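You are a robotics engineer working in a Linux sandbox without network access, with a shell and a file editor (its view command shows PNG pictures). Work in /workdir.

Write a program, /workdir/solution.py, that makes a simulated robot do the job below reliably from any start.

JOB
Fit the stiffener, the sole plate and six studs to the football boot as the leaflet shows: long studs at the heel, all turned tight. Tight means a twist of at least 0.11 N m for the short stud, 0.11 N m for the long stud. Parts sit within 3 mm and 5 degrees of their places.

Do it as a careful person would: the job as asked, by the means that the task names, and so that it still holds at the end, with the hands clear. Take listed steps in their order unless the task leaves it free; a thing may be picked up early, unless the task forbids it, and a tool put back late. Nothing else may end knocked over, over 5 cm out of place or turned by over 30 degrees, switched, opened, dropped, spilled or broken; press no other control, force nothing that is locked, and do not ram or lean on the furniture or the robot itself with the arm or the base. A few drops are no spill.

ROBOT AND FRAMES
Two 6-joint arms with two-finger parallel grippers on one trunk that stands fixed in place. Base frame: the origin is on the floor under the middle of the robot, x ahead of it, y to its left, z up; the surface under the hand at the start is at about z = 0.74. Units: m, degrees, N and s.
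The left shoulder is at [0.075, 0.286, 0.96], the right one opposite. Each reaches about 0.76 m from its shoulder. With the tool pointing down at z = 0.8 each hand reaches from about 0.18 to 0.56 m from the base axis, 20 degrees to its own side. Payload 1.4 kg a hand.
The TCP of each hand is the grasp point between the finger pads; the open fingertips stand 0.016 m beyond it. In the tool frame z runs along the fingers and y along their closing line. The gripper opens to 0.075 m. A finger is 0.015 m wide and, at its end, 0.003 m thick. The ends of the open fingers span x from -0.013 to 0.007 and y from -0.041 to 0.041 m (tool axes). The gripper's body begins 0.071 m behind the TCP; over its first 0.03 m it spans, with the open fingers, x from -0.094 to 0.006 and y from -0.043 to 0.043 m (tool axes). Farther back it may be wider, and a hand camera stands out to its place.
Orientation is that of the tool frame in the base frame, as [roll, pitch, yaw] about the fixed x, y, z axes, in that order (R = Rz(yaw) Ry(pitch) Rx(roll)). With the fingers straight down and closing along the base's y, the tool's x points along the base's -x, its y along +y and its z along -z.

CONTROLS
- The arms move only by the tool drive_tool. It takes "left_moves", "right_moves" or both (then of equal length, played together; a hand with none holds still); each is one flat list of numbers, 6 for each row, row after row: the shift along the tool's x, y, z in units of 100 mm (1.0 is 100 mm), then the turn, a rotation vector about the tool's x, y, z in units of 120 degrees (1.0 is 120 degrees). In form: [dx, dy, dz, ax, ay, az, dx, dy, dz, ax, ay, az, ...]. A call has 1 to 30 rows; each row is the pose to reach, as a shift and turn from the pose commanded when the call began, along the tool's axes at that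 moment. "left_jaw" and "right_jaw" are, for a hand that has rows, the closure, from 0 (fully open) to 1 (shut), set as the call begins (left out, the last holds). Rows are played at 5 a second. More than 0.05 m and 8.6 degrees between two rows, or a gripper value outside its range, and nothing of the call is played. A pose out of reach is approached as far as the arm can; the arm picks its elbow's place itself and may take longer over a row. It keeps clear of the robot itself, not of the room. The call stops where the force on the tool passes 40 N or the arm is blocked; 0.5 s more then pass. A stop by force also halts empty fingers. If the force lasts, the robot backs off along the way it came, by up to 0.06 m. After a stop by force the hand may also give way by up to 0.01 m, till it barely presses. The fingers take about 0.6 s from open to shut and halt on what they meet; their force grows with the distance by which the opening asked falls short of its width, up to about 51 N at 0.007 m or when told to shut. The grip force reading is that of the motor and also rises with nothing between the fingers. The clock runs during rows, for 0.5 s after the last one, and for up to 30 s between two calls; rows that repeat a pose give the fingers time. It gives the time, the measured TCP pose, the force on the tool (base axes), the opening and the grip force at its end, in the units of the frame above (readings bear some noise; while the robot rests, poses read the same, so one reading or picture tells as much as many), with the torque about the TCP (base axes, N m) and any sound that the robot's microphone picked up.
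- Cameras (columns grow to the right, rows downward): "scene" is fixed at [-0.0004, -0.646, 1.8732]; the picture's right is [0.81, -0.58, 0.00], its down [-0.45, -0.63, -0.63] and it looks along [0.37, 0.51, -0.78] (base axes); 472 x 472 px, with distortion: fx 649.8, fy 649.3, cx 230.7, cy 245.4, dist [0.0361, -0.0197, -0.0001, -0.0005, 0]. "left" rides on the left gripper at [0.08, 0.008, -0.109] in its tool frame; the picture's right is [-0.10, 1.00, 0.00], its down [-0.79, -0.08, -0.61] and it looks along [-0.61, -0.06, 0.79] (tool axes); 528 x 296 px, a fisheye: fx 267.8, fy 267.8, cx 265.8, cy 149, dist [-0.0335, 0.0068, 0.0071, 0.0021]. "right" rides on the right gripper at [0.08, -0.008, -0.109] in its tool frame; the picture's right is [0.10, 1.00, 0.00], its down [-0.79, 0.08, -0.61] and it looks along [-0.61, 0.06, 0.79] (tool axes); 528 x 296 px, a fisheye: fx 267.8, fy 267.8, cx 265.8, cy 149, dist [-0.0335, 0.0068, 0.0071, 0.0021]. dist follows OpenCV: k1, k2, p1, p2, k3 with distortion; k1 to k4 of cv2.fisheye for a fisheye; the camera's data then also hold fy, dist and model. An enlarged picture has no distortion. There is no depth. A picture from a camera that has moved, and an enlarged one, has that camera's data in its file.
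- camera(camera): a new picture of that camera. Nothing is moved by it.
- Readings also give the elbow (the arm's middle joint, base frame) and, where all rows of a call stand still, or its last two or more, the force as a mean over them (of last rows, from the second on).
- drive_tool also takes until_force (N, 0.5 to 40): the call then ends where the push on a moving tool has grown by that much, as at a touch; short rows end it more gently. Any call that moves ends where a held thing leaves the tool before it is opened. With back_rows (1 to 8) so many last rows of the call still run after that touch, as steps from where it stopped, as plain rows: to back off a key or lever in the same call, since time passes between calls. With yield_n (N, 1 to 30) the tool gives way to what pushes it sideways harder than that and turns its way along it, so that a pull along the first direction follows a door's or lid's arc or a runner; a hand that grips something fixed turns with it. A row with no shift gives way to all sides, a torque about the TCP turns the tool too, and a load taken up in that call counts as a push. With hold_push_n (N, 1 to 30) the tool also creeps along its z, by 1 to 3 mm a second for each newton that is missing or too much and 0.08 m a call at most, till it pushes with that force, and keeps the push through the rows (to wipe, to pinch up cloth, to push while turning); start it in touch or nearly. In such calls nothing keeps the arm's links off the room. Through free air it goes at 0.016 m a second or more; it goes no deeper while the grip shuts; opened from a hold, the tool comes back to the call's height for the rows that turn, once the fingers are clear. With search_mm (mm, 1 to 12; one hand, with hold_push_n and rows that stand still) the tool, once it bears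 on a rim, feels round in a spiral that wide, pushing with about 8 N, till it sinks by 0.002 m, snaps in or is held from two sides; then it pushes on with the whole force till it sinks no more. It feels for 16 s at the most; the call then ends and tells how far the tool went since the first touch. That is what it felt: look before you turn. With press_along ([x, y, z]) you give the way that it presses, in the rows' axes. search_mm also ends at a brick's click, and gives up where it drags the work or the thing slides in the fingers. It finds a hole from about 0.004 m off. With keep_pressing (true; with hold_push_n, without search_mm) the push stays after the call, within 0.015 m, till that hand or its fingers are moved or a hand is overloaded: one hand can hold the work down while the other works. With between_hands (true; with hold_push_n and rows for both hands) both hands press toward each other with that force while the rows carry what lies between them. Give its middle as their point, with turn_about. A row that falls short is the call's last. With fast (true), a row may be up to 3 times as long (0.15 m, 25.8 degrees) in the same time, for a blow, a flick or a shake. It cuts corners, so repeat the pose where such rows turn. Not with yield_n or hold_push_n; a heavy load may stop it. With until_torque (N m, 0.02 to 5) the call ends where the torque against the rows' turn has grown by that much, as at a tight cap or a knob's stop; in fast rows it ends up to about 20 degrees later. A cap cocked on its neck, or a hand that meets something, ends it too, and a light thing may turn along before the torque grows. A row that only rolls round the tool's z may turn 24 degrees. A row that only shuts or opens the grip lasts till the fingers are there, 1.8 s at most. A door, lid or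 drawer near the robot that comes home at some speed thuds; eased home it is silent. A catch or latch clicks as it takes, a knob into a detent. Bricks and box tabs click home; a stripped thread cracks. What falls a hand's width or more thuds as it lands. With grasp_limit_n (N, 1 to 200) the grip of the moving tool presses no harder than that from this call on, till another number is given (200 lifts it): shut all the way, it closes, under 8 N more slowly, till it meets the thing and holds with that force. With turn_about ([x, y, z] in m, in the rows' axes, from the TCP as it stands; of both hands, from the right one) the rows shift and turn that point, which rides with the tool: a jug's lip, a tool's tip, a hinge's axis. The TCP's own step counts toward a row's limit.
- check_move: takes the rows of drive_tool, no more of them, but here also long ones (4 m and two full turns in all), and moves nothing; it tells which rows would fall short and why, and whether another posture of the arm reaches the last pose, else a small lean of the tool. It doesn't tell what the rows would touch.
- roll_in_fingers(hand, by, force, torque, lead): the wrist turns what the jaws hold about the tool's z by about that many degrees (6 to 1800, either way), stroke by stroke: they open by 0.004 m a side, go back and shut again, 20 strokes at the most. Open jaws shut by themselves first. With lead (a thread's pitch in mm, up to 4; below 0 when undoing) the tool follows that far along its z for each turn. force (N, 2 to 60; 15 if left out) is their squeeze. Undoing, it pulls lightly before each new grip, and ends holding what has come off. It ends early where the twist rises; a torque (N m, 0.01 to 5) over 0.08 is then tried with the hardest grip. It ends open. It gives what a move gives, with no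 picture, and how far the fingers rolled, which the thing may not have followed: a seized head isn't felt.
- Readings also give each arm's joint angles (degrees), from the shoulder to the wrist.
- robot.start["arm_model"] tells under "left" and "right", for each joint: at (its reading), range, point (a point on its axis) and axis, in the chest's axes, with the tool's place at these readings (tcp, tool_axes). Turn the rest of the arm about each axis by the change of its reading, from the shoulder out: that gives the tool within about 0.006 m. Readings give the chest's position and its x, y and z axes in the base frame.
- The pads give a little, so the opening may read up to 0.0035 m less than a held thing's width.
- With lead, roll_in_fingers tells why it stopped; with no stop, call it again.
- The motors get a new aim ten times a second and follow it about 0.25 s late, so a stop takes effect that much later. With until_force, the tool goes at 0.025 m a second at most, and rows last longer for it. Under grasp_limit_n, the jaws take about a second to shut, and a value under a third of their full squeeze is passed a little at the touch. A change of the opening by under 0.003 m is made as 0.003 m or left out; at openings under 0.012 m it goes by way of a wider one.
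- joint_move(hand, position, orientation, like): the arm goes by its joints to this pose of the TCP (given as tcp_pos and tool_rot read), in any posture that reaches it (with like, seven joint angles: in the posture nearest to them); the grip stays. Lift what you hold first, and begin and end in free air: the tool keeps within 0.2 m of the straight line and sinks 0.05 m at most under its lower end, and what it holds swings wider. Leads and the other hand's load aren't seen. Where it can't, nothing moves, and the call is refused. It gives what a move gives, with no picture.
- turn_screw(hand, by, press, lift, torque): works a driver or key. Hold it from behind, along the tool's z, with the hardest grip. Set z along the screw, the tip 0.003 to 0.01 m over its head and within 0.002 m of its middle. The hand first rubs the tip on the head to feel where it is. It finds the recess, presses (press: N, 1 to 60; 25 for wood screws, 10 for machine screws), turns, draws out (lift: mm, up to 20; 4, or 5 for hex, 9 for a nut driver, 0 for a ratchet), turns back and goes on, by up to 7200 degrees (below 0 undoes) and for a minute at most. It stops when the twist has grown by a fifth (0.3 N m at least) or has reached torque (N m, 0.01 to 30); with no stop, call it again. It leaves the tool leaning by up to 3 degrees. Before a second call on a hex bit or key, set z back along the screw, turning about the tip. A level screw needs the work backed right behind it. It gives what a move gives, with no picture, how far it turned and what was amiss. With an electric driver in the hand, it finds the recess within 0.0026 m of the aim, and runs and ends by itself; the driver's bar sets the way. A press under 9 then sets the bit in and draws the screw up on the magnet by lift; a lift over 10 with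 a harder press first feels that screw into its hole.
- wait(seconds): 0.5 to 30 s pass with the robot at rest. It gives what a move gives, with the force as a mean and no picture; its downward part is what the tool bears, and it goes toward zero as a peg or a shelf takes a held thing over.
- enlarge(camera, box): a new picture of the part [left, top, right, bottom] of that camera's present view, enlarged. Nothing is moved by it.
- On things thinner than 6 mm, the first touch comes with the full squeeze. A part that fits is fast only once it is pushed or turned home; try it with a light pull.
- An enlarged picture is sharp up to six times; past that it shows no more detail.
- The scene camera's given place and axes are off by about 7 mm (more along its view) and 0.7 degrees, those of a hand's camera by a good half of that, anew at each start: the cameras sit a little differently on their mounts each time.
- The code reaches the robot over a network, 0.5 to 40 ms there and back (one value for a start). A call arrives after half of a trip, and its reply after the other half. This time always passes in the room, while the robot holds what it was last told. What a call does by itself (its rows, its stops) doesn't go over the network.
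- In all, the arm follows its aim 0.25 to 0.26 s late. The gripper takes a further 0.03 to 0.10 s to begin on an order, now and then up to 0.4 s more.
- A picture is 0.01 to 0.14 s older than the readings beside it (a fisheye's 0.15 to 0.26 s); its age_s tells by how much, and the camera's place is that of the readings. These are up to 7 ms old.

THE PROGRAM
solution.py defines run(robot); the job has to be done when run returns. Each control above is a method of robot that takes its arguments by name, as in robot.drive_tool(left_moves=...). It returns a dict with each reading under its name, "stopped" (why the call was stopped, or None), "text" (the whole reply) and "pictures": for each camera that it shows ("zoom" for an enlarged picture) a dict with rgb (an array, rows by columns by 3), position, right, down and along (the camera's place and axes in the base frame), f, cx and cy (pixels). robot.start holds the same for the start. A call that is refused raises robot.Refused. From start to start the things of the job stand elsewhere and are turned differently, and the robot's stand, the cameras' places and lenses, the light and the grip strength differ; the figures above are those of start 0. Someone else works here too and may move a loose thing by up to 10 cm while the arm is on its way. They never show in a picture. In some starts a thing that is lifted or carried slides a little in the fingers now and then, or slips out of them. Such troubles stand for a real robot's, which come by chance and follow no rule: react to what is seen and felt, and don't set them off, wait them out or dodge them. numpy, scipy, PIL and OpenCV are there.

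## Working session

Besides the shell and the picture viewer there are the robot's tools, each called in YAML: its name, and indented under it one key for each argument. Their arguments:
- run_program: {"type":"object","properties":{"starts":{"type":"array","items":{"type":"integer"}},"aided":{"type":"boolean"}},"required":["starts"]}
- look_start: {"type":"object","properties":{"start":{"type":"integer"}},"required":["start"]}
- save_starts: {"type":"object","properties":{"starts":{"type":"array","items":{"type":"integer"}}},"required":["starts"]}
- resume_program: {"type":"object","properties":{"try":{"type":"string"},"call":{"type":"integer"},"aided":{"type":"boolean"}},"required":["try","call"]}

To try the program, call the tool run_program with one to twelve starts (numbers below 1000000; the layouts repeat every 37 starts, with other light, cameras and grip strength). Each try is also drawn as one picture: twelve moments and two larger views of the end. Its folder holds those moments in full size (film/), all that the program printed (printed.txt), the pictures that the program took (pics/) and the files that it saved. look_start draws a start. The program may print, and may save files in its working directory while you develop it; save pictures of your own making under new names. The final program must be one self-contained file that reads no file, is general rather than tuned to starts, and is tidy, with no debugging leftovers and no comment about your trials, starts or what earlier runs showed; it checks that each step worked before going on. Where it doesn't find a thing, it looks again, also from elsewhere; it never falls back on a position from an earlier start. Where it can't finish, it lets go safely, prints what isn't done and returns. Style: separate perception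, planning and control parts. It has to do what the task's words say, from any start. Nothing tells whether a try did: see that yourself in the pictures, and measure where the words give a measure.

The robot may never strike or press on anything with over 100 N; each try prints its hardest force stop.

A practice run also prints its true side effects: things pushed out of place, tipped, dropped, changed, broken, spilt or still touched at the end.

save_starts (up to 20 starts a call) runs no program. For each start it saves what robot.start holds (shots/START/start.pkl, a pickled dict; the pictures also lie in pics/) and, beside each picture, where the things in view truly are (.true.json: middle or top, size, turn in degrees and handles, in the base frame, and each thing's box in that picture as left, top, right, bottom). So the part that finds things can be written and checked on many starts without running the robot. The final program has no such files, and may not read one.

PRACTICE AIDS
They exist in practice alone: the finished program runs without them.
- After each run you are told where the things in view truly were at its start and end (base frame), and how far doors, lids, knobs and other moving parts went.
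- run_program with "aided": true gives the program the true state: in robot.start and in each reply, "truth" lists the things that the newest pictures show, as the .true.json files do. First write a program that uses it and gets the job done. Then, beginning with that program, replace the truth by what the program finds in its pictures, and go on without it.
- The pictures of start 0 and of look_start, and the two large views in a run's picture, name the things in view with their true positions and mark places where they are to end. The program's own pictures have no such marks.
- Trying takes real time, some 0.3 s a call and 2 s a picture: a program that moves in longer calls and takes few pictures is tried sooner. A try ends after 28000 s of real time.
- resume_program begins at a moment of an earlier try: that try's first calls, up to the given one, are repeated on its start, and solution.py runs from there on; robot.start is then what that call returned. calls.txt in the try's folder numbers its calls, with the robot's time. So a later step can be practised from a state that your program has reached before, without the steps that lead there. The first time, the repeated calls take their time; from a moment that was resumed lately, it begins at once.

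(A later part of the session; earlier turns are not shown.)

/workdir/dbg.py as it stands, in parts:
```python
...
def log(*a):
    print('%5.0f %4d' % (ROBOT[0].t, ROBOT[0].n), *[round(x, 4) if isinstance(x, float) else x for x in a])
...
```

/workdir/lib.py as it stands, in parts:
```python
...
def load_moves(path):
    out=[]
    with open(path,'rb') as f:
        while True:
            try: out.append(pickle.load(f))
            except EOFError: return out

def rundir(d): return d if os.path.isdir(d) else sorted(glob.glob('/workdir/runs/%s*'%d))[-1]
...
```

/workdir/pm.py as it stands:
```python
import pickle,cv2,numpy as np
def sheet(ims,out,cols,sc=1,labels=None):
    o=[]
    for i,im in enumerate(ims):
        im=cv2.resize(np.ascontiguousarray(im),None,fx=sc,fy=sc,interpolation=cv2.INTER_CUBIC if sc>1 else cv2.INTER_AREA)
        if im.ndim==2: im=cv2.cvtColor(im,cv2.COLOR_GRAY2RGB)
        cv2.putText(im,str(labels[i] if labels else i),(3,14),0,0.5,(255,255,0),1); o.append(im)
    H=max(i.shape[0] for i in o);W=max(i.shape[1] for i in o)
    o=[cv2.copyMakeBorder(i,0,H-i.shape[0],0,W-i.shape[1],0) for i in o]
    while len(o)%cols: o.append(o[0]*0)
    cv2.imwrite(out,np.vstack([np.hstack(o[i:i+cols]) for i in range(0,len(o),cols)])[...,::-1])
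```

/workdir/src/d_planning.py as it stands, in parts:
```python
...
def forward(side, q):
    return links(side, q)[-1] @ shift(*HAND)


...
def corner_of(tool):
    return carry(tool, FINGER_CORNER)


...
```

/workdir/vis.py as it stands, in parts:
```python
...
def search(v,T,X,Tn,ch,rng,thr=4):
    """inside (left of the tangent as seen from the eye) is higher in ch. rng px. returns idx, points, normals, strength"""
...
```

run_program:
  starts: [5,6,12,15,17,18,19,22,24,25,26,27]

```text
start 5: the program ran to its end; ended at 592 s after 472 calls; force stops 0; side effects: none; picture: runs/037_start5/film.png
truly, at the start (base frame, m): stiffener middle [0.649, 0.33, 0.746], turned -83.0 degrees; sole plate middle [0.454, 0.279, 0.746], turned -84.0 degrees; short stud middle [0.344, -0.192, 0.763], turned -60.0 degrees; short stud middle [0.394, -0.279, 0.763], turned -60.0 degrees; short stud middle [0.388, -0.168, 0.763], turned -60.0 degrees; short stud middle [0.413, -0.211, 0.763], turned -60.0 degrees; long stud middle [0.369, -0.236, 0.765], turned -60.0 degrees; long stud middle [0.437, -0.255, 0.765], turned -60.0 degrees; stud block middle [0.391, -0.223, 0.749], turned -60.0 degrees
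truly, at the end (base frame, m): stiffener middle [0.531, 0.031, 0.869], turned -90.0 degrees; sole plate middle [0.531, -0.001, 0.871], turned -90.0 degrees; short stud middle [0.557, -0.088, 0.879], turned -82.0 degrees; short stud middle [0.558, -0.034, 0.879], turned -78.0 degrees; short stud middle [0.51, -0.088, 0.879], turned -80.0 degrees; short stud middle [0.502, -0.034, 0.879], turned -75.0 degrees; long stud middle [0.549, 0.1, 0.881], turned -6.0 degrees; long stud middle [0.511, 0.1, 0.881], turned -65.0 degrees; stud block middle [0.391, -0.224, 0.749], turned -60.0 degrees
All parts are fitted and tight.

start 6: the program ran to its end; ended at 446 s after 378 calls; force stops 0; side effects: none; picture: runs/037_start6/film.png
truly, at the start (base frame, m): stiffener middle [0.574, 0.193, 0.746], turned -98.0 degrees; sole plate middle [0.439, 0.285, 0.746], turned -77.0 degrees; short stud middle [0.394, -0.172, 0.763], turned -120.0 degrees; short stud middle [0.344, -0.259, 0.763], turned -120.0 degrees; short stud middle [0.438, -0.197, 0.763], turned -120.0 degrees; short stud middle [0.413, -0.241, 0.763], turned -120.0 degrees; long stud middle [0.369, -0.215, 0.765], turned -120.0 degrees; long stud middle [0.387, -0.284, 0.765], turned -120.0 degrees; stud block middle [0.391, -0.228, 0.749], turned -120.0 degrees
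truly, at the end (base frame, m): stiffener middle [0.531, 0.032, 0.869], turned -90.0 degrees; sole plate middle [0.439, 0.285, 0.746], turned -77.0 degrees; short stud middle [0.394, -0.172, 0.763], turned -120.0 degrees; short stud middle [0.344, -0.259, 0.763], turned -120.0 degrees; short stud middle [0.438, -0.197, 0.763], turned -120.0 degrees; short stud middle [0.413, -0.241, 0.763], turned -120.0 degrees; long stud middle [0.369, -0.215, 0.765], turned -120.0 degrees; long stud middle [0.387, -0.284, 0.765], turned -120.0 degrees; stud block middle [0.391, -0.228, 0.749], turned -120.0 degrees
Trouble: the left arm was stopped (out of reach).
Trouble: the left arm was stopped (out of reach).
Trouble: the left arm was stopped (out of reach).
Trouble: the stiffener is not where it was.
Trouble: the left arm was stopped (out of reach).
Trouble: the stiffener is not where it was.
Not done: the stiffener, the sole plate, the short stud no. 1, the short stud no. 2, the short stud no. 3, the short stud no. 4, the long stud no. 5, the long stud no. 6.

start 12: the program ran to its end; ended at 638 s after 480 calls; force stops 0; side effects: none; picture: runs/037_start12/film.png
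truly, at the start (base frame, m): stiffener middle [0.565, 0.259, 0.746], turned -120.0 degrees; sole plate middle [0.411, 0.323, 0.746], turned -67.0 degrees; short stud middle [0.493, -0.219, 0.763], turned -84.0 degrees; short stud middle [0.504, -0.318, 0.763], turned -84.0 degrees; short stud middle [0.543, -0.213, 0.763], turned -84.0 degrees; short stud middle [0.548, -0.263, 0.763], turned -84.0 degrees; long stud middle [0.498, -0.268, 0.765], turned -84.0 degrees; long stud middle [0.553, -0.313, 0.765], turned -84.0 degrees
truly, at the end (base frame, m): stiffener middle [0.53, 0.031, 0.869], turned 90.0 degrees; sole plate middle [0.531, 0.0, 0.871], turned -90.0 degrees; short stud middle [0.557, -0.088, 0.879], turned -82.0 degrees; short stud middle [0.558, -0.034, 0.879], turned -76.0 degrees; short stud middle [0.502, -0.034, 0.879], turned -135.0 degrees; short stud middle [0.51, -0.088, 0.879], turned -79.0 degrees; long stud middle [0.549, 0.1, 0.881], turned -66.0 degrees; long stud middle [0.511, 0.1, 0.881], turned -64.0 degrees; stud block middle [0.522, -0.266, 0.749], turned -84.0 degrees
All parts are fitted and tight.

start 15: the program ran to its end; ended at 596 s after 471 calls; force stops 0; side effects: none; picture: runs/037_start15/film.png
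truly, at the start (base frame, m): sole plate middle [0.397, 0.293, 0.746], turned -64.0 degrees; short stud middle [0.371, -0.135, 0.763], turned -69.0 degrees; short stud middle [0.406, -0.229, 0.763], turned -69.0 degrees; short stud middle [0.418, -0.118, 0.763], turned -69.0 degrees; short stud middle [0.435, -0.165, 0.763], turned -69.0 degrees; long stud middle [0.388, -0.182, 0.765], turned -69.0 degrees; long stud middle [0.453, -0.211, 0.765], turned -69.0 degrees; stud block middle [0.412, -0.173, 0.749], turned -69.0 degrees
truly, at the end (base frame, m): stiffener middle [0.531, 0.032, 0.869], turned 90.0 degrees; sole plate middle [0.531, 0.0, 0.871], turned -90.0 degrees; short stud middle [0.557, -0.088, 0.879], turned -141.0 degrees; short stud middle [0.558, -0.034, 0.879], turned -75.0 degrees; short stud middle [0.502, -0.034, 0.879], turned -73.0 degrees; short stud middle [0.51, -0.088, 0.879], turned -79.0 degrees; long stud middle [0.549, 0.1, 0.881], turned -65.0 degrees; long stud middle [0.511, 0.1, 0.881], turned -62.0 degrees; stud block middle [0.412, -0.173, 0.749], turned -69.0 degrees
All parts are fitted and tight.

start 17: the program ran to its end; ended at 568 s after 463 calls; force stops 0; side effects: none; picture: runs/037_start17/film.png
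truly, at the start (base frame, m): stiffener middle [0.7, 0.251, 0.746], turned -114.0 degrees; sole plate middle [0.478, 0.3, 0.746], turned -102.0 degrees; short stud middle [0.484, -0.209, 0.763], turned -90.0 degrees; short stud middle [0.485, -0.309, 0.763], turned -90.0 degrees; short stud middle [0.534, -0.208, 0.763], turned -90.0 degrees; short stud middle [0.535, -0.258, 0.763], turned -90.0 degrees; long stud middle [0.485, -0.259, 0.765], turned -90.0 degrees; long stud middle [0.535, -0.308, 0.765], turned -90.0 degrees; stud block middle [0.51, -0.258, 0.749], turned -90.0 degrees
truly, at the end (base frame, m): stiffener middle [0.53, 0.031, 0.869], turned 90.0 degrees; sole plate middle [0.478, 0.3, 0.746], turned -102.0 degrees; short stud middle [0.484, -0.209, 0.763], turned -90.0 degrees; short stud middle [0.485, -0.309, 0.763], turned -90.0 degrees; short stud middle [0.534, -0.208, 0.763], turned -90.0 degrees; short stud middle [0.535, -0.258, 0.763], turned -90.0 degrees; long stud middle [0.485, -0.259, 0.765], turned -90.0 degrees; long stud middle [0.535, -0.308, 0.765], turned -90.0 degrees; stud block middle [0.51, -0.258, 0.749], turned -90.0 degrees
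Trouble: the left arm was stopped (out of reach).
Trouble: the left arm was stopped (out of reach).
Trouble: the left arm was stopped (out of reach).
Trouble: the left arm was stopped (out of reach).
Trouble: the left arm was stopped (out of reach).
Trouble: the left arm was stopped (out of reach).
Not done: the stiffener, the sole plate, the short stud no. 1, the short stud no. 2, the short stud no. 3, the short stud no. 4, the long stud no. 5, the long stud no. 6.

start 18: the program ran to its end; ended at 630 s after 501 calls; force stops 0; side effects: none; picture: runs/037_start18/film.png
truly, at the start (base frame, m): stiffener middle [0.6, 0.3, 0.746], turned -96.0 degrees; sole plate middle [0.462, 0.28, 0.746], turned -115.0 degrees; short stud middle [0.43, -0.282, 0.763], turned -56.0 degrees; short stud middle [0.485, -0.365, 0.763], turned -56.0 degrees; short stud middle [0.471, -0.254, 0.763], turned -56.0 degrees; short stud middle [0.499, -0.296, 0.763], turned -56.0 degrees; long stud middle [0.457, -0.323, 0.765], turned -56.0 degrees; long stud middle [0.527, -0.337, 0.765], turned -56.0 degrees; stud block middle [0.478, -0.309, 0.749], turned -56.0 degrees
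truly, at the end (base frame, m): stiffener middle [0.53, 0.032, 0.869], turned 90.0 degrees; sole plate middle [0.532, 0.001, 0.871], turned -90.0 degrees; short stud middle [0.557, -0.088, 0.879], turned -21.0 degrees; short stud middle [0.485, -0.365, 0.763], turned -56.0 degrees; short stud middle [0.558, -0.034, 0.879], turned -77.0 degrees; short stud middle [0.499, -0.296, 0.763], turned -56.0 degrees; long stud middle [0.457, -0.323, 0.765], turned -56.0 degrees; long stud middle [0.527, -0.337, 0.765], turned -56.0 degrees; stud block middle [0.478, -0.309, 0.749], turned -56.0 degrees
Trouble: the stud block is not where it was.
Trouble: the stud block is not where it was.
Trouble: the stud block is not where it was.
Trouble: the stud block is not where it was.
Trouble: the stud block is not where it was.
Trouble: the stud block is not where it was.
Trouble: the stud block is not where it was.
Trouble: the stud block is not where it was.
Not done: the short stud no. 3, the short stud no. 4, the long stud no. 5, the long stud no. 6.

start 19: the program ran to its end; ended at 483 s after 376 calls; force stops 0; side effects: none; picture: runs/037_start19/film.png
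truly, at the start (base frame, m): stiffener middle [0.597, 0.203, 0.746], turned -78.0 degrees; sole plate middle [0.426, 0.332, 0.746], turned -109.0 degrees; short stud middle [0.371, -0.141, 0.763], turned -76.0 degrees; short stud middle [0.396, -0.237, 0.763], turned -76.0 degrees; short stud middle [0.42, -0.128, 0.763], turned -76.0 degrees; short stud middle [0.432, -0.177, 0.763], turned -76.0 degrees; long stud middle [0.384, -0.189, 0.765], turned -76.0 degrees; long stud middle [0.444, -0.225, 0.765], turned -76.0 degrees; stud block middle [0.408, -0.183, 0.749], turned -76.0 degrees
truly, at the end (base frame, m): stiffener middle [0.53, 0.032, 0.869], turned -90.0 degrees; sole plate middle [0.531, -0.001, 0.871], turned -90.0 degrees; short stud middle [0.371, -0.141, 0.763], turned -76.0 degrees; short stud middle [0.557, -0.088, 0.879], turned -82.0 degrees; short stud middle [0.42, -0.128, 0.763], turned -76.0 degrees; short stud middle [0.432, -0.177, 0.763], turned -76.0 degrees; long stud middle [0.384, -0.189, 0.765], turned -76.0 degrees; long stud middle [0.444, -0.225, 0.765], turned -76.0 degrees; stud block middle [0.408, -0.183, 0.749], turned -76.0 degrees
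Trouble: the stiffener is not to be seen over the boot.
Trouble: the stud block is not where it was.
Trouble: the stud block is not where it was.
Trouble: the stud block is not where it was.
Trouble: the stud block is not where it was.
Trouble: the stud block is not where it was.
Trouble: the stud block is not where it was.
Not done: the short stud no. 2, the short stud no. 3, the short stud no. 4, the long stud no. 5, the long stud no. 6.

start 22: the program ran to its end; ended at 420 s after 359 calls; force stops 0; side effects: none; picture: runs/037_start22/film.png
truly, at the start (base frame, m): stiffener middle [0.648, 0.287, 0.746], turned -105.0 degrees; sole plate middle [0.492, 0.318, 0.746], turned -80.0 degrees; short stud middle [0.409, -0.267, 0.763], turned -60.0 degrees; short stud middle [0.459, -0.354, 0.763], turned -60.0 degrees; short stud middle [0.452, -0.242, 0.763], turned -60.0 degrees; short stud middle [0.477, -0.285, 0.763], turned -60.0 degrees; long stud middle [0.434, -0.31, 0.765], turned -60.0 degrees; long stud middle [0.503, -0.328, 0.765], turned -60.0 degrees; stud block middle [0.456, -0.298, 0.749], turned -60.0 degrees
truly, at the end (base frame, m): stiffener middle [0.531, 0.032, 0.869], turned 90.0 degrees; sole plate middle [0.531, 0.0, 0.871], turned -90.0 degrees; short stud middle [0.557, -0.088, 0.879], turned -22.0 degrees; short stud middle [0.459, -0.354, 0.763], turned -60.0 degrees; short stud middle [0.452, -0.242, 0.763], turned -60.0 degrees; short stud middle [0.477, -0.285, 0.763], turned -60.0 degrees; long stud middle [0.434, -0.31, 0.765], turned -60.0 degrees; long stud middle [0.503, -0.328, 0.765], turned -60.0 degrees; stud block middle [0.456, -0.298, 0.749], turned -60.0 degrees
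Trouble: the right arm was stopped (out of reach).
Trouble: the stud block is not where it was.
Trouble: the stud block is not where it was.
Trouble: the stud block is not where it was.
Trouble: the stud block is not where it was.
Trouble: the stud block is not where it was.
Trouble: the stud block is not where it was.
Not done: the short stud no. 2, the short stud no. 3, the short stud no. 4, the long stud no. 5, the long stud no. 6.

start 24: the program ran to its end; ended at 406 s after 331 calls; force stops 0; side effects: none; picture: runs/037_start24/film.png
truly, at the start (base frame, m): stiffener middle [0.699, 0.304, 0.746], turned -117.0 degrees; sole plate middle [0.458, 0.272, 0.746], turned -103.0 degrees; short stud middle [0.439, -0.26, 0.763], turned -58.0 degrees; short stud middle [0.492, -0.345, 0.763], turned -58.0 degrees; short stud middle [0.481, -0.234, 0.763], turned -58.0 degrees; short stud middle [0.508, -0.276, 0.763], turned -58.0 degrees; long stud middle [0.465, -0.303, 0.765], turned -58.0 degrees; long stud middle [0.534, -0.318, 0.765], turned -58.0 degrees; stud block middle [0.487, -0.289, 0.749], turned -58.0 degrees
truly, at the end (base frame, m): stiffener middle [0.53, 0.032, 0.869], turned 90.0 degrees; sole plate middle [0.531, -0.001, 0.871], turned -90.0 degrees; short stud middle [0.557, -0.088, 0.879], turned -21.0 degrees; short stud middle [0.492, -0.345, 0.763], turned -58.0 degrees; short stud middle [0.481, -0.234, 0.763], turned -58.0 degrees; short stud middle [0.508, -0.276, 0.763], turned -58.0 degrees; long stud middle [0.465, -0.303, 0.765], turned -58.0 degrees; long stud middle [0.534, -0.318, 0.765], turned -58.0 degrees; stud block middle [0.487, -0.289, 0.749], turned -58.0 degrees
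Trouble: the stud block is not where it was.
Trouble: the stud block is not where it was.
Trouble: the stud block is not where it was.
Trouble: the stud block is not where it was.
Trouble: the stud block is not where it was.
Trouble: the stud block is not where it was.
Not done: the short stud no. 2, the short stud no. 3, the short stud no. 4, the long stud no. 5, the long stud no. 6.

start 25: the program ran to its end; ended at 708 s after 535 calls; force stops 0; side effects: none; picture: runs/037_start25/film.png
truly, at the start (base frame, m): stiffener middle [0.736, 0.27, 0.746], turned -101.0 degrees; sole plate middle [0.506, 0.331, 0.746], turned -89.0 degrees; short stud middle [0.509, -0.222, 0.763], turned -70.0 degrees; short stud middle [0.544, -0.316, 0.763], turned -70.0 degrees; short stud middle [0.556, -0.205, 0.763], turned -70.0 degrees; short stud middle [0.573, -0.252, 0.763], turned -70.0 degrees; long stud middle [0.526, -0.269, 0.765], turned -70.0 degrees; long stud middle [0.591, -0.299, 0.765], turned -70.0 degrees
truly, at the end (base frame, m): stiffener middle [0.531, 0.032, 0.869], turned 90.0 degrees; sole plate middle [0.531, 0.001, 0.871], turned -90.0 degrees; short stud middle [0.557, -0.088, 0.879], turned -82.0 degrees; short stud middle [0.558, -0.034, 0.879], turned -77.0 degrees; short stud middle [0.51, -0.088, 0.879], turned -140.0 degrees; short stud middle [0.502, -0.034, 0.879], turned -74.0 degrees; long stud middle [0.549, 0.1, 0.881], turned -66.0 degrees; long stud middle [0.511, 0.1, 0.881], turned -64.0 degrees; stud block middle [0.549, -0.261, 0.749], turned -70.0 degrees
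Trouble: the left arm was stopped (stopped in row 7 (left hand): the held thing left the tool; the commanded pose is now the measured one).
Trouble: the sole plate is not where it was.
All parts are fitted and tight.

start 26: the program ran to its end; ended at 512 s after 377 calls; force stops 0; side effects: none; picture: runs/037_start26/film.png
truly, at the start (base frame, m): stiffener middle [0.555, 0.275, 0.746], turned -109.0 degrees; sole plate middle [0.425, 0.299, 0.746], turned -105.0 degrees; short stud middle [0.422, -0.23, 0.763], turned -123.0 degrees; short stud middle [0.367, -0.314, 0.763], turned -123.0 degrees; short stud middle [0.464, -0.258, 0.763], turned -123.0 degrees; short stud middle [0.436, -0.3, 0.763], turned -123.0 degrees; long stud middle [0.394, -0.272, 0.765], turned -123.0 degrees; long stud middle [0.409, -0.341, 0.765], turned -123.0 degrees; stud block middle [0.415, -0.286, 0.749], turned -123.0 degrees
truly, at the end (base frame, m): stiffener middle [0.554, 0.276, 0.746], turned -100.0 degrees; sole plate middle [0.425, 0.299, 0.746], turned -105.0 degrees; short stud middle [0.422, -0.23, 0.763], turned -123.0 degrees; short stud middle [0.367, -0.314, 0.763], turned -123.0 degrees; short stud middle [0.464, -0.258, 0.763], turned -123.0 degrees; short stud middle [0.436, -0.3, 0.763], turned -123.0 degrees; long stud middle [0.394, -0.272, 0.765], turned -123.0 degrees; long stud middle [0.409, -0.341, 0.765], turned -123.0 degrees; stud block middle [0.415, -0.286, 0.749], turned -123.0 degrees
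Trouble: the stiffener is not to be seen over the boot.
Trouble: the stiffener is not to be seen over the boot.
Trouble: the stiffener is not to be seen over the boot.
Trouble: the stiffener is not to be seen over the boot.
Trouble: the stiffener is not to be seen over the boot.
Trouble: the stiffener is not to be seen over the boot.
Not done: the stiffener, the sole plate, the short stud no. 1, the short stud no. 2, the short stud no. 3, the short stud no. 4, the long stud no. 5, the long stud no. 6.

start 27: the program ran to its end; ended at 472 s after 318 calls; force stops 0; side effects: none; picture: runs/037_start27/film.png
truly, at the start (base frame, m): stiffener middle [0.523, 0.22, 0.746], turned -98.0 degrees; sole plate middle [0.412, 0.314, 0.746], turned -97.0 degrees; short stud middle [0.407, -0.183, 0.763], turned -56.0 degrees; short stud middle [0.463, -0.266, 0.763], turned -56.0 degrees; short stud middle [0.449, -0.155, 0.763], turned -56.0 degrees; short stud middle [0.477, -0.196, 0.763], turned -56.0 degrees; long stud middle [0.435, -0.224, 0.765], turned -56.0 degrees; long stud middle [0.505, -0.238, 0.765], turned -56.0 degrees; stud block middle [0.456, -0.21, 0.749], turned -56.0 degrees
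truly, at the end (base frame, m): stiffener middle [0.508, 0.223, 0.746], turned -94.0 degrees; sole plate middle [0.412, 0.314, 0.746], turned -97.0 degrees; short stud middle [0.407, -0.183, 0.763], turned -56.0 degrees; short stud middle [0.463, -0.266, 0.763], turned -56.0 degrees; short stud middle [0.449, -0.155, 0.763], turned -56.0 degrees; short stud middle [0.477, -0.196, 0.763], turned -56.0 degrees; long stud middle [0.435, -0.224, 0.765], turned -56.0 degrees; long stud middle [0.505, -0.238, 0.765], turned -56.0 degrees; stud block middle [0.456, -0.21, 0.749], turned -56.0 degrees
Trouble: the left arm was stopped (out of reach).
Trouble: the left arm was stopped (out of reach).
Trouble: the fingers missed the stiffener.
Trouble: the fingers missed the stiffener.
Trouble: the fingers missed the stiffener.
Trouble: the fingers missed the stiffener.
Not done: the stiffener, the sole plate, the short stud no. 1, the short stud no. 2, the short stud no. 3, the short stud no. 4, the long stud no. 5, the long stud no. 6.
```

```bash
cd /workdir && for s in 6 17 27; do echo == $s; grep -B4 -A9 -m1 "^Trouble" runs/037_start$s/log.txt | grep -v "^    " | cut -c1-170; done; cat > an24.py <<'E'
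from lib import *
import sys,re
for s in sys.argv[1:]:
    L=open(rundir(s)+'/log.txt').read().split('\n')
    T=[float(l.split()[0]) for k,l in enumerate(L) if 'snapshot' in l and any('out of reach)' in x for x in L[max(0,k-11):k] if x.startswith('Trouble'))]
    M=load_moves(rundir(s)+'/moves.pkl')
    for t in T[:2]:
        m=[m for m in M if m['t']<=t+0.6][-1]
        print(s,t,m['side'],'q0',m['q0'].round(0),'q',m['q'].round(0),'last',m['aims'][-1].round(0),'min',m['aims'].min(0).round(0),'max',m['aims'].max(0).round(0),len(m['aims']),corner_of(forward(m['side'],m['joints'])))
E
python an24.py 037_start6 037_start17 037_start27 037_start22
```

```text
== 6
  144  138   o067 l boot [514.93  -0.31 863.56] yaw -89.7 tilt 0.3 0.96 242
  144  139   o068 l stiffener [514.67  31.44 861.81] yaw -89.9 tilt 0.3 0.98 92
  144  139    sightings ['(-0.8 1.2 -0.8 | -1.5 0.5 1.1)', '(0.4 -0.0 0.5 | -0.1 0.5 0.0)']
  144  139 pressed (-0.2 -0.1 0.5 | -0.5 0.3 0.0)
Trouble: the left arm was stopped (out of reach).
  File "solution.py", line 1318, in grip
  File "solution.py", line 1965, in _logged
  File "solution.py", line 1158, in play

== 17
  134  124   o063 l boot [521.88  -0.14 861.37] yaw -89.9 tilt 0.3 0.74 217
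  134  125   o064 l stiffener [521.9   29.93 859.44] yaw -89.8 tilt 0.2 0.96 117
  134  125    sightings ['(-0.5 1.5 0.0 | -0.9 0.1 0.5)', '(2.0 0.2 0.7 | 0.0 0.2 0.1)']
  134  125 pressed (0.1 0.1 0.6 | -0.3 0.4 0.2)
Trouble: the left arm was stopped (out of reach).
  File "solution.py", line 1318, in grip
  File "solution.py", line 1965, in _logged
  File "solution.py", line 1158, in play

== 27
  110  102 gap 0.0107
  112  104   o049 l stiffener [541.36 224.39 779.02] yaw -98.7 tilt 2.4 0.95 104
  112  104 hold (-1.2 1.3 0.1 | 1.5 0.2 -0.1)
  117  108   o051 r boot [522.91  -0.56 862.8 ] yaw -89.9 tilt 0.1 0.87 265
Trouble: the left arm was stopped (out of reach).
  File "solution.py", line 1208, in move_joints
  File "solution.py", line 1965, in _logged
  File "solution.py", line 1158, in play

037_start6 147.0 left q0 [-23.  49.  58.  51. -36.  61.] q [-23.  49.  58.  51. -36.  61.] last [-23.  52.  59.  52. -35.  61.] min [-23.  52.  59.  52. -35.  61.] max [-23.  52.  59.  52. -35.  61.] 3 [0.51 0.03 0.87]
037_start6 266.0 left q0 [-22.  48.  62.  48. -39.  60.] q [-22.  48.  62.  48. -39.  60.] last [-22.  50.  62.  49. -37.  60.] min [-22.  50.  62.  49. -37.  60.] max [-22.  50.  62.  49. -37.  60.] 3 [0.51 0.03 0.87]
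037_start17 137.0 left q0 [-20.  48.  66.  41. -47.  57.] q [-21.  47.  66.  41. -47.  57.] last [-20.  50.  67.  42. -46.  57.] min [-20.  50.  67.  42. -46.  57.] max [-20.  50.  67.  42. -46.  57.] 3 [0.52 0.02 0.86]
037_start17 229.0 left q0 [-21.  49.  62.  47. -43.  60.] q [-21.  49.  62.  47. -43.  60.] last [-21.  51.  63.  48. -42.  60.] min [-21.  51.  63.  48. -42.  60.] max [-21.  51.  63.  48. -42.  60.] 3 [0.52 0.03 0.86]
037_start27 121.0 left q0 [  3.  68.  47.  83. -50. 108.] q [  8.  27.  88.  88. -49. 114.] last [-18.  56.  48.  59. -48.  62.] min [-18.  22.  44.  59. -53.  62.] max [  9.  62.  91.  90. -48. 116.] 29 [0.41 0.24 0.92]
037_start27 125.0 left q0 [  8.  27.  88.  88. -49. 114.] q [  8.  24.  91.  87. -49. 115.] last [15.  3. 92. 79. -1. -0.] min [  9.  -6.  92.  58. -48.  -0.] max [ 15.  21. 111.  89.  -1. 116.] 22 [0.4  0.24 0.93]
037_start22 293.0 right q0 [ 25.  38.  80.  25. -11.  11.] q [ 25.  38.  80.  25. -11.  11.] last [ 25.  36.  80.  25. -11.  12.] min [ 25.  36.  80.  25. -11.  12.] max [ 25.  36.  80.  25. -11.  12.] 3 [ 0.57 -0.08  0.87]
```

```bash
cd /workdir && cp solution.py /tmp/sol_keep.py && cat > solution.py <<'E'
def run(robot):
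    print(robot.start['text'][:900]); print('-----')
    r=robot.drive_tool(left_moves=[0]*18,left_jaw=0.59)
    print(r['stopped']); print(r['text'][:1200]); print('-----')
    r=robot.drive_tool(left_moves=[0]*18)
    print(r['stopped']); print(r['text'][:700])
E
sed -n 133,142p runs/037_start6/calls.txt
```

```text
133 140.6 s enlarge
134 142.5 s drive_tool
135 144.0 s drive_tool
136 144.1 s enlarge
137 144.1 s enlarge
138 144.1 s enlarge
139 144.2 s enlarge
140 146.0 s drive_tool
141 146.7 s joint_move
142 147.4 s joint_move
```

resume_program:
  try: "037_start6"
  call: 139

```text
start 6: the program ran to its end; ended at 147 s after 2 calls; force stops 0; side effects: none; picture: runs/038_start6/film.png
truly, at the start (base frame, m): stiffener middle [0.574, 0.193, 0.746], turned -98.0 degrees; sole plate middle [0.439, 0.285, 0.746], turned -77.0 degrees; short stud middle [0.394, -0.172, 0.763], turned -120.0 degrees; short stud middle [0.344, -0.259, 0.763], turned -120.0 degrees; short stud middle [0.438, -0.197, 0.763], turned -120.0 degrees; short stud middle [0.413, -0.241, 0.763], turned -120.0 degrees; long stud middle [0.369, -0.215, 0.765], turned -120.0 degrees; long stud middle [0.387, -0.284, 0.765], turned -120.0 degrees; stud block middle [0.391, -0.228, 0.749], turned -120.0 degrees
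truly, at the end (base frame, m): stiffener middle [0.53, 0.032, 0.869], turned -90.0 degrees; sole plate middle [0.439, 0.285, 0.746], turned -77.0 degrees; short stud middle [0.394, -0.172, 0.763], turned -120.0 degrees; short stud middle [0.344, -0.259, 0.763], turned -120.0 degrees; short stud middle [0.438, -0.197, 0.763], turned -120.0 degrees; short stud middle [0.413, -0.241, 0.763], turned -120.0 degrees; long stud middle [0.369, -0.215, 0.765], turned -120.0 degrees; long stud middle [0.387, -0.284, 0.765], turned -120.0 degrees; stud block middle [0.391, -0.228, 0.749], turned -120.0 degrees; leaflet middle [0.859, 0.081, 0.873], turned -84.0 degrees
5.03 times; it has an f, cx and cy of its own
-----
None
t: 146.0
left_tcp_pos: [0.5288, 0.0294, 0.8931]
left_tool_rot: [175.8, 40.8, 87.8]
left_force: [0.1, -0.4, 0.1]
left_mean force: [-0.53, 0.09, 0.1]
left_moment: [0.02, 0.01, -0.01]
left_finger_gap: 0.0305
left_grip_force: 0.1
left_joint angles: [23.0, 49.3, 0.0, 58.1, 51.0, 54.3, -60.6]
left_elbow: [0.263, 0.2142, 1.1319]
left hand out of reach, approached as far as the arm can: row 1 (row 1: the arm can't take that pose from this posture; short by 0.0 m and 4.0 degrees)
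right_tcp_pos: [0.4126, -0.0141, 1.0095]
right_tool_rot: [179.3, 32.3, -156.2]
right_force: [1.1, 0.0, 0.4]
right_mean force: [0.9, 0.27, 0.64]
right_moment: [-0.05, 0.04, 0.08]
right_finger_gap: 0.0751
right_grip_force: 0.1
right_joint angles: [40.7, 21.1, 0.0, 75.8, 51.8, 98.3, 14.4]
right_elbow: [0.147, -0.225, 1.206]
left joints allow a turn about the tool's z of: [50.0, -180.0]
chest position: [0.0, 0.0001, 0.9601]
chest axes: [[1.0, 0.0, 0.0], [0.0, 1.0, 0.0], [0.0, 0.0, 1.0]]
-----
None
t: 147.1
left_tcp_pos: [0.5288, 0.0294, 0.8931]
left_tool_rot: [175.8, 40.8, 87.8]
left_force: [1.1, 0.1, -0.1]
left_mean force: [-0.12, 0.16, -0.06]
left_moment: [0.01, -0.02, -0.02]
left_finger_gap: 0.0305
left_grip_force: 0.0
left_joint angles: [23.0, 49.3, 0.0, 58.1, 51.0, 54.3, -60.6]
left_elbow: [0.263, 0.2142, 1.1319]
right_tcp_pos: [0.4126, -0.0141, 1.0095]
right_tool_rot: [179.3, 32.3, -156.2]
right_force: [1.3, -0.1, 1.9]
right_mean force: [1.01, 0.09, 0.8]
right_moment: [-0.04, 0.05, 0.08]
right_finger_gap: 0.0751
right_grip_force: 0.0
right_joint angles: [40.7, 21.1, 0.0, 75.8, 51.8, 98.3, 14.4]
right_elbow: [0.147, -0.225, 1.206]
left joints allow a turn about the tool's z of: [
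```

```bash
cd /workdir && for s in 18 19 22 24; do echo == $s; grep -E "stud block|stock|transfer" runs/037_start$s/log.txt | grep -v "^    r\|^Trouble" | cut -c1-120 | head -16; done; python - <<'E'
import glob,cv2,re
from pm import sheet
F=[]
for s in (18,19,22,24):
    L=open('runs/037_start%d/log.txt'%s).read().split('\n')
    k=[i for i,l in enumerate(L) if l.startswith('Trouble: the stud block')]
    for i in k[:2]: F+=glob.glob('runs/037_start%d/%s_*.jpg'%(s,re.search(r'o\d+',L[i-1]).group(0)))
sheet([cv2.imread(f)[...,::-1] for f in F],'v/a.png',4,0.9,[f[9:22] for f in F])
E
```

```text
== 18
  243  215   o098 r spot stud block [ 462.44 -309.34  738.83] yaw 124.1 tilt 0.7 0.97 129
  243  216 stock {0: True, 1: False, 2: False, 3: True, 4: False, 5: False}
  247  218   o099 r stud block [ 460.82 -309.81  739.3 ] yaw 123.7 tilt 0.5 0.73 313
  247  219 transfer 5 40 -26.3319 39 hex 30.0
  251  221   o101 r stud block [ 461.14 -309.22  738.23] yaw 123.9 tilt 0.7 0.95 331
  263  227   o102 r stud block [ 460.8  -309.68  738.78] yaw 123.9 tilt 0.8 0.95 319
  270  232   o103 r stud block [ 460.8  -309.11  738.66] yaw 123.9 tilt 0.8 0.95 320
  349  288   o120 r stud block [ 460.11 -309.42  739.89] yaw 123.8 tilt 0.9 0.45 166
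  366  300   o122 r spot stud block [ 461.25 -312.37  738.17] yaw 124.0 tilt 1.1 0.97 129
  366  301 stock {0: True, 1: False, 2: False, 3: True, 4: False}
  370  303   o123 r stud block [ 460.4  -309.55  739.89] yaw 123.7 tilt 0.8 0.43 162
  387  315   o125 r spot stud block [ 462.01 -310.48  738.64] yaw 124.0 tilt 0.8 0.96 128
  387  316 stock {0: True, 1: False, 2: False, 3: True, 4: False}
  390  318   o126 r stud block [ 460.63 -307.94  739.48] yaw 123.9 tilt 0.5 0.63 235
  390  319 transfer 4 40 36.3879 44 hex 32.5
  394  321   o128 r stud block [ 460.4  -309.08  739.03] yaw 123.6 tilt 0.4 0.67 244
== 19
  271  236   o109 r spot stud block [ 407.56 -192.76  740.65] yaw 104.1 tilt 0.7 0.90 120
  271  237 stock {0: True, 1: False, 2: False, 3: True, 4: False, 5: False}
  275  239   o110 r stud block [ 407.1  -191.51  740.06] yaw 103.7 tilt 0.5 0.73 310
  275  240 transfer 1 40 13.739 37 hex 30.0
  277  242   o112 r stud block [ 407.04 -191.27  739.88] yaw 103.8 tilt 0.6 0.91 342
  281  245   o113 r stud block [ 406.86 -191.34  739.65] yaw 103.9 tilt 0.7 0.90 328
  329  278   o122 r stud block [ 406.6  -192.06  740.95] yaw 103.0 tilt 0.5 0.65 247
  329  279 transfer 5 40 70.5355 42 hex 27.5
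  334  281   o124 r stud block [ 407.01 -190.62  741.29] yaw 103.5 tilt 0.1 0.51 182
  353  293   o126 r spot stud block [ 406.55 -194.12  741.05] yaw 103.8 tilt 0.9 0.95 126
  353  294 stock {0: True, 2: False, 3: True, 4: False, 5: False}
  357  296   o127 r stud block [ 405.98 -189.66  741.01] yaw 103.4 tilt 0.5 0.66 248
  357  297 transfer 5 40 70.9128 42 hex 27.5
  362  299   o129 r stud block [ 407.04 -190.33  741.27] yaw 103.5 tilt 0.0 0.53 188
  381  311   o131 r spot stud block [ 405.8  -191.54  741.01] yaw 104.0 tilt 0.9 0.95 127
  381  312 stock {0: True, 2: False, 3: True, 4: False, 5: False}
== 22
  230  213   o103 r spot stud block [ 468.15 -293.35  735.57] yaw 120.6 tilt 1.0 0.96 128
  230  214 stock {0: True, 1: False, 2: False, 3: True, 4: False, 5: False}
  234  216   o104 r stud block [ 470.2  -293.45  733.62] yaw 120.2 tilt 0.7 0.74 317
  234  217 transfer 5 40 -19.7994 38 hex 40.0
  238  219   o106 r stud block [ 470.47 -293.02  733.45] yaw 120.4 tilt 0.8 0.96 328
  242  223   o107 r stud block [ 470.14 -293.15  732.73] yaw 120.4 tilt 0.9 0.96 308
  246  227   o108 r stud block [ 470.23 -293.24  732.92] yaw 120.4 tilt 0.9 0.95 304
  310  276   o120 r spot stud block [ 467.03 -294.56  734.9 ] yaw 120.4 tilt 1.1 0.98 131
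  310  277 stock {0: True, 1: False, 2: False, 3: True, 4: False}
  313  279   o121 r stud block [ 469.29 -293.37  734.73] yaw 120.2 tilt 0.8 0.49 183
  330  291   o123 r spot stud block [ 466.9  -296.54  734.31] yaw 120.4 tilt 1.2 0.99 132
  330  292 stock {0: True, 1: False, 2: False, 3: True, 4: False}
  333  294   o124 r stud block [ 469.42 -293.28  734.77] yaw 120.3 tilt 0.8 0.48 179
  350  306   o126 r spot stud block [ 467.08 -294.49  734.4 ] yaw 120.4 tilt 1.1 1.00 133
  350  307 stock {0: True, 1: False, 2: False, 3: True, 4: False}
  353  309   o127 r stud block [ 469.08 -293.12  734.42] yaw 120.2 tilt 0.8 0.51 193
== 24
  242  213   o100 r spot stud block [ 490.29 -284.5   737.12] yaw 122.8 tilt 0.9 0.97 129
  242  214 stock {0: True, 1: False, 2: False, 3: True, 4: False, 5: False}
  245  216   o101 r stud block [ 491.45 -284.12  735.69] yaw 122.3 tilt 0.6 0.77 332
  245  217 transfer 5 40 -22.7304 39 hex 35.0
  250  219   o103 r stud block [ 491.37 -283.11  735.41] yaw 122.5 tilt 0.7 0.96 348
  253  222   o104 r stud block [ 491.21 -283.27  735.17] yaw 122.6 tilt 0.8 0.94 334
  294  251   o113 r stud block [ 490.06 -283.18  736.34] yaw 122.4 tilt 0.6 0.54 202
  311  263   o115 r spot stud block [ 487.62 -285.64  736.29] yaw 122.8 tilt 1.1 0.97 129
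  311  264 stock {0: True, 1: False, 2: False, 3: True, 4: False}
  315  266   o116 r stud block [ 490.17 -284.87  736.5 ] yaw 122.2 tilt 0.7 0.51 193
  332  278   o118 r spot stud block [ 487.94 -286.49  736.19] yaw 122.7 tilt 1.2 0.96 128
  332  279 stock {0: True, 1: False, 2: False, 3: True, 4: False}
  336  281   o119 r stud block [ 489.87 -283.26  736.57] yaw 122.3 tilt 0.7 0.51 192
  353  293   o121 r spot stud block [ 488.16 -285.95  736.12] yaw 122.8 tilt 1.1 0.96 128
  353  294 stock {0: True, 1: False, 2: False, 3: True, 4: False}
  357  296   o122 r stud block [ 489.94 -283.8   736.41] yaw 122.3 tilt 0.7 0.51 191
```

View /workdir/v/a.png

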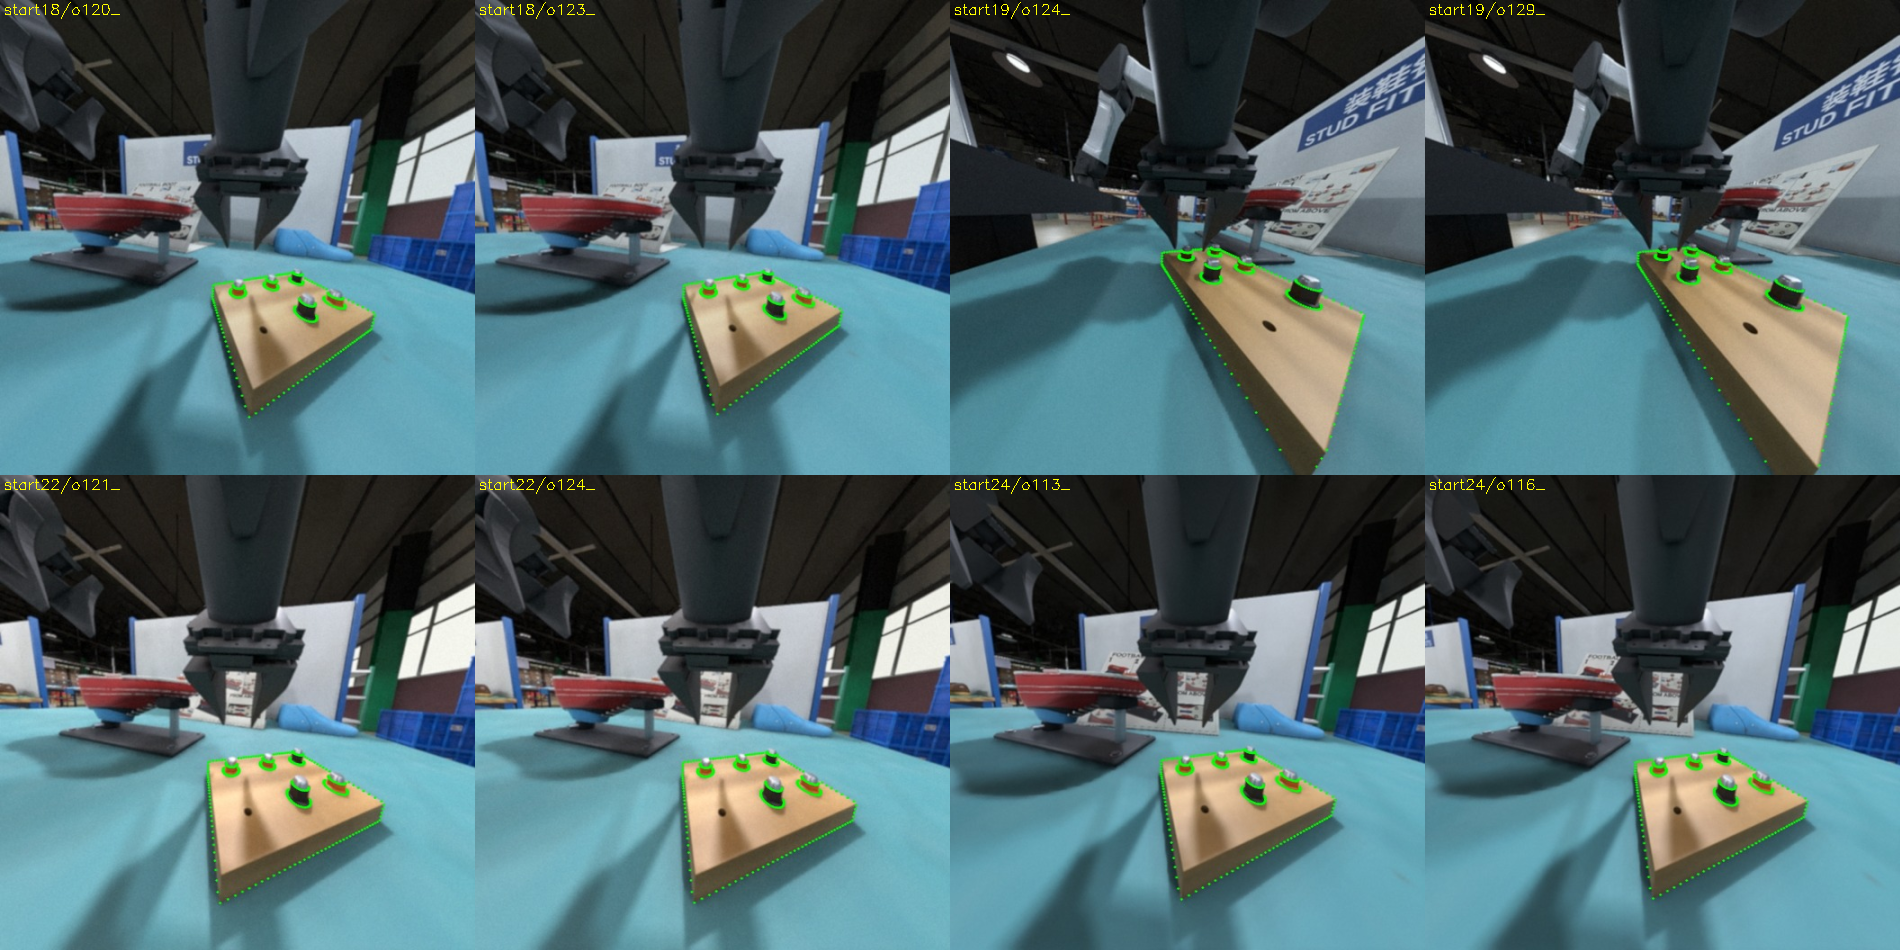

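```bash
cd /workdir && for s in 26 19; do echo == $s; grep -B7 -m2 "^Trouble: the stiff" runs/037_start$s/log.txt | grep -v "^    [a-z]" | cut -c1-150; done; echo == 27;  grep -B5 -m2 "^Trouble: the fing" runs/037_start27/log.txt | cut -c1-150; python - <<'E'
import glob,cv2,re
from pm import sheet
F=[]
for s,w in ((26,'stiffener is'),(19,'stiffener is'),(27,'fingers')):
    L=open('runs/037_start%d/log.txt'%s).read().split('\n')
    k=[i for i,l in enumerate(L) if l.startswith('Trouble: the '+w)]
    for i in k[:2]: 
        o=[re.search(r' (o\d+) ',l).group(1) for l in L[i-5:i] if re.search(r' (o\d+) ',l)]
        F+=glob.glob('runs/037_start%d/%s_*.jpg'%(s,o[-1]))
sheet([cv2.imread(f)[...,::-1] for f in F],'v/a.png',3,1,[f[9:22] for f in F])
E
```

```text
== 26
  136  121   o059 l boot [516.15  -1.85 865.45] yaw -89.5 tilt 0.5 0.91 223
  136  122   o060 l stiffener [513.36  27.94 870.09] yaw -89.6 tilt 0.9 1.00 87
  136  122    sightings ['(2.5 -4.6 1.4 | 0.1 -0.6 -1.0)', '(1.8 -3.4 0.4 | -0.2 -0.0 -0.3)']
  136  122 lay (2.3 -2.5 6.9 | 1.1 -0.3 -0.2)
  143  126   o061 r stiffener [535.29  34.99 868.3 ] yaw -90.3 tilt 1.7 0.94 95
  143  128   o063 l boot [511.77  -1.95 865.55] yaw -89.2 tilt 0.3 0.20 46
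  143  129   o064 l stiffener [510.72  30.02 870.28] yaw -88.3 tilt 1.3 0.30 26
Trouble: the stiffener is not to be seen over the boot.
--
  187  159   o076 l boot [516.2   -3.04 865.78] yaw -89.4 tilt 0.5 0.78 190
  187  160   o077 l stiffener [515.6   30.09 870.37] yaw -89.6 tilt 1.1 1.00 88
  187  160    sightings ['(-0.6 -1.7 0.5 | -0.1 -0.4 -0.7)', '(-1.5 -1.0 0.0 | -0.3 0.4 -0.1)']
  187  160 lay (-0.5 -0.3 6.7 | 1.4 -0.2 -0.2)
  189  162   o078 r stiffener [535.66  33.86 867.95] yaw -90.8 tilt 1.9 0.94 95
  189  164   o080 l boot [511.77  -2.01 866.07] yaw -89.3 tilt 0.3 0.24 57
  189  165   o081 l stiffener [510.93  29.04 870.52] yaw -88.1 tilt 1.6 0.31 26
Trouble: the stiffener is not to be seen over the boot.
== 19
  156  134   o060 l boot [538.34  -7.65 863.12] yaw -90.2 tilt 0.4 0.76 239
  156  135   o061 l stiffener [538.81  26.11 865.81] yaw -90.4 tilt 1.1 0.94 116
  156  135    sightings ['(1.6 -2.2 1.3 | -0.8 -0.5 -0.8)', '(-1.7 -0.1 -0.1 | 0.3 0.1 -0.1)']
  156  135 lay (0.1 0.3 4.8 | 0.7 -0.2 -0.2)
  160  138   o062 r stiffener [536.23  24.89 860.55] yaw -89.8 tilt 1.5 0.87 80
  160  140   o064 l boot [537.83  -7.68 862.88] yaw -90.3 tilt 0.5 0.77 220
  160  141   o065 l stiffener [542.86  23.71 857.62] yaw -87.3 tilt 1.7 0.22 26
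Trouble: the stiffener is not to be seen over the boot.
== 27
  186  150   o055 l stiffener [537.3  221.43 735.7 ] yaw 85.1 tilt 0.1 1.00 122
  201  158   o056 l stiffener [537.13 222.42 735.19] yaw 85.2 tilt 0.4 0.77 126
  214  165   o057 l stiffener [537.27 223.05 735.08] yaw 85.0 tilt 1.2 0.90 152
  227  172   o058 l stiffener [537.2  224.7  735.36] yaw 85.2 tilt 1.6 0.85 138
  229  173 gap 0.0246
Trouble: the fingers missed the stiffener.
--
  258  196   o061 l stiffener [535.24 222.56 735.35] yaw 84.8 tilt 0.1 1.00 123
  270  204   o062 l stiffener [533.5  224.03 735.51] yaw 84.7 tilt 0.2 0.80 132
  285  211   o063 l stiffener [533.65 223.41 735.36] yaw 85.0 tilt 0.9 0.86 146
  301  218   o064 l stiffener [532.33 224.2  735.08] yaw 85.1 tilt 1.7 0.93 155
  303  219 gap 0.0247
Trouble: the fingers missed the stiffener.
```

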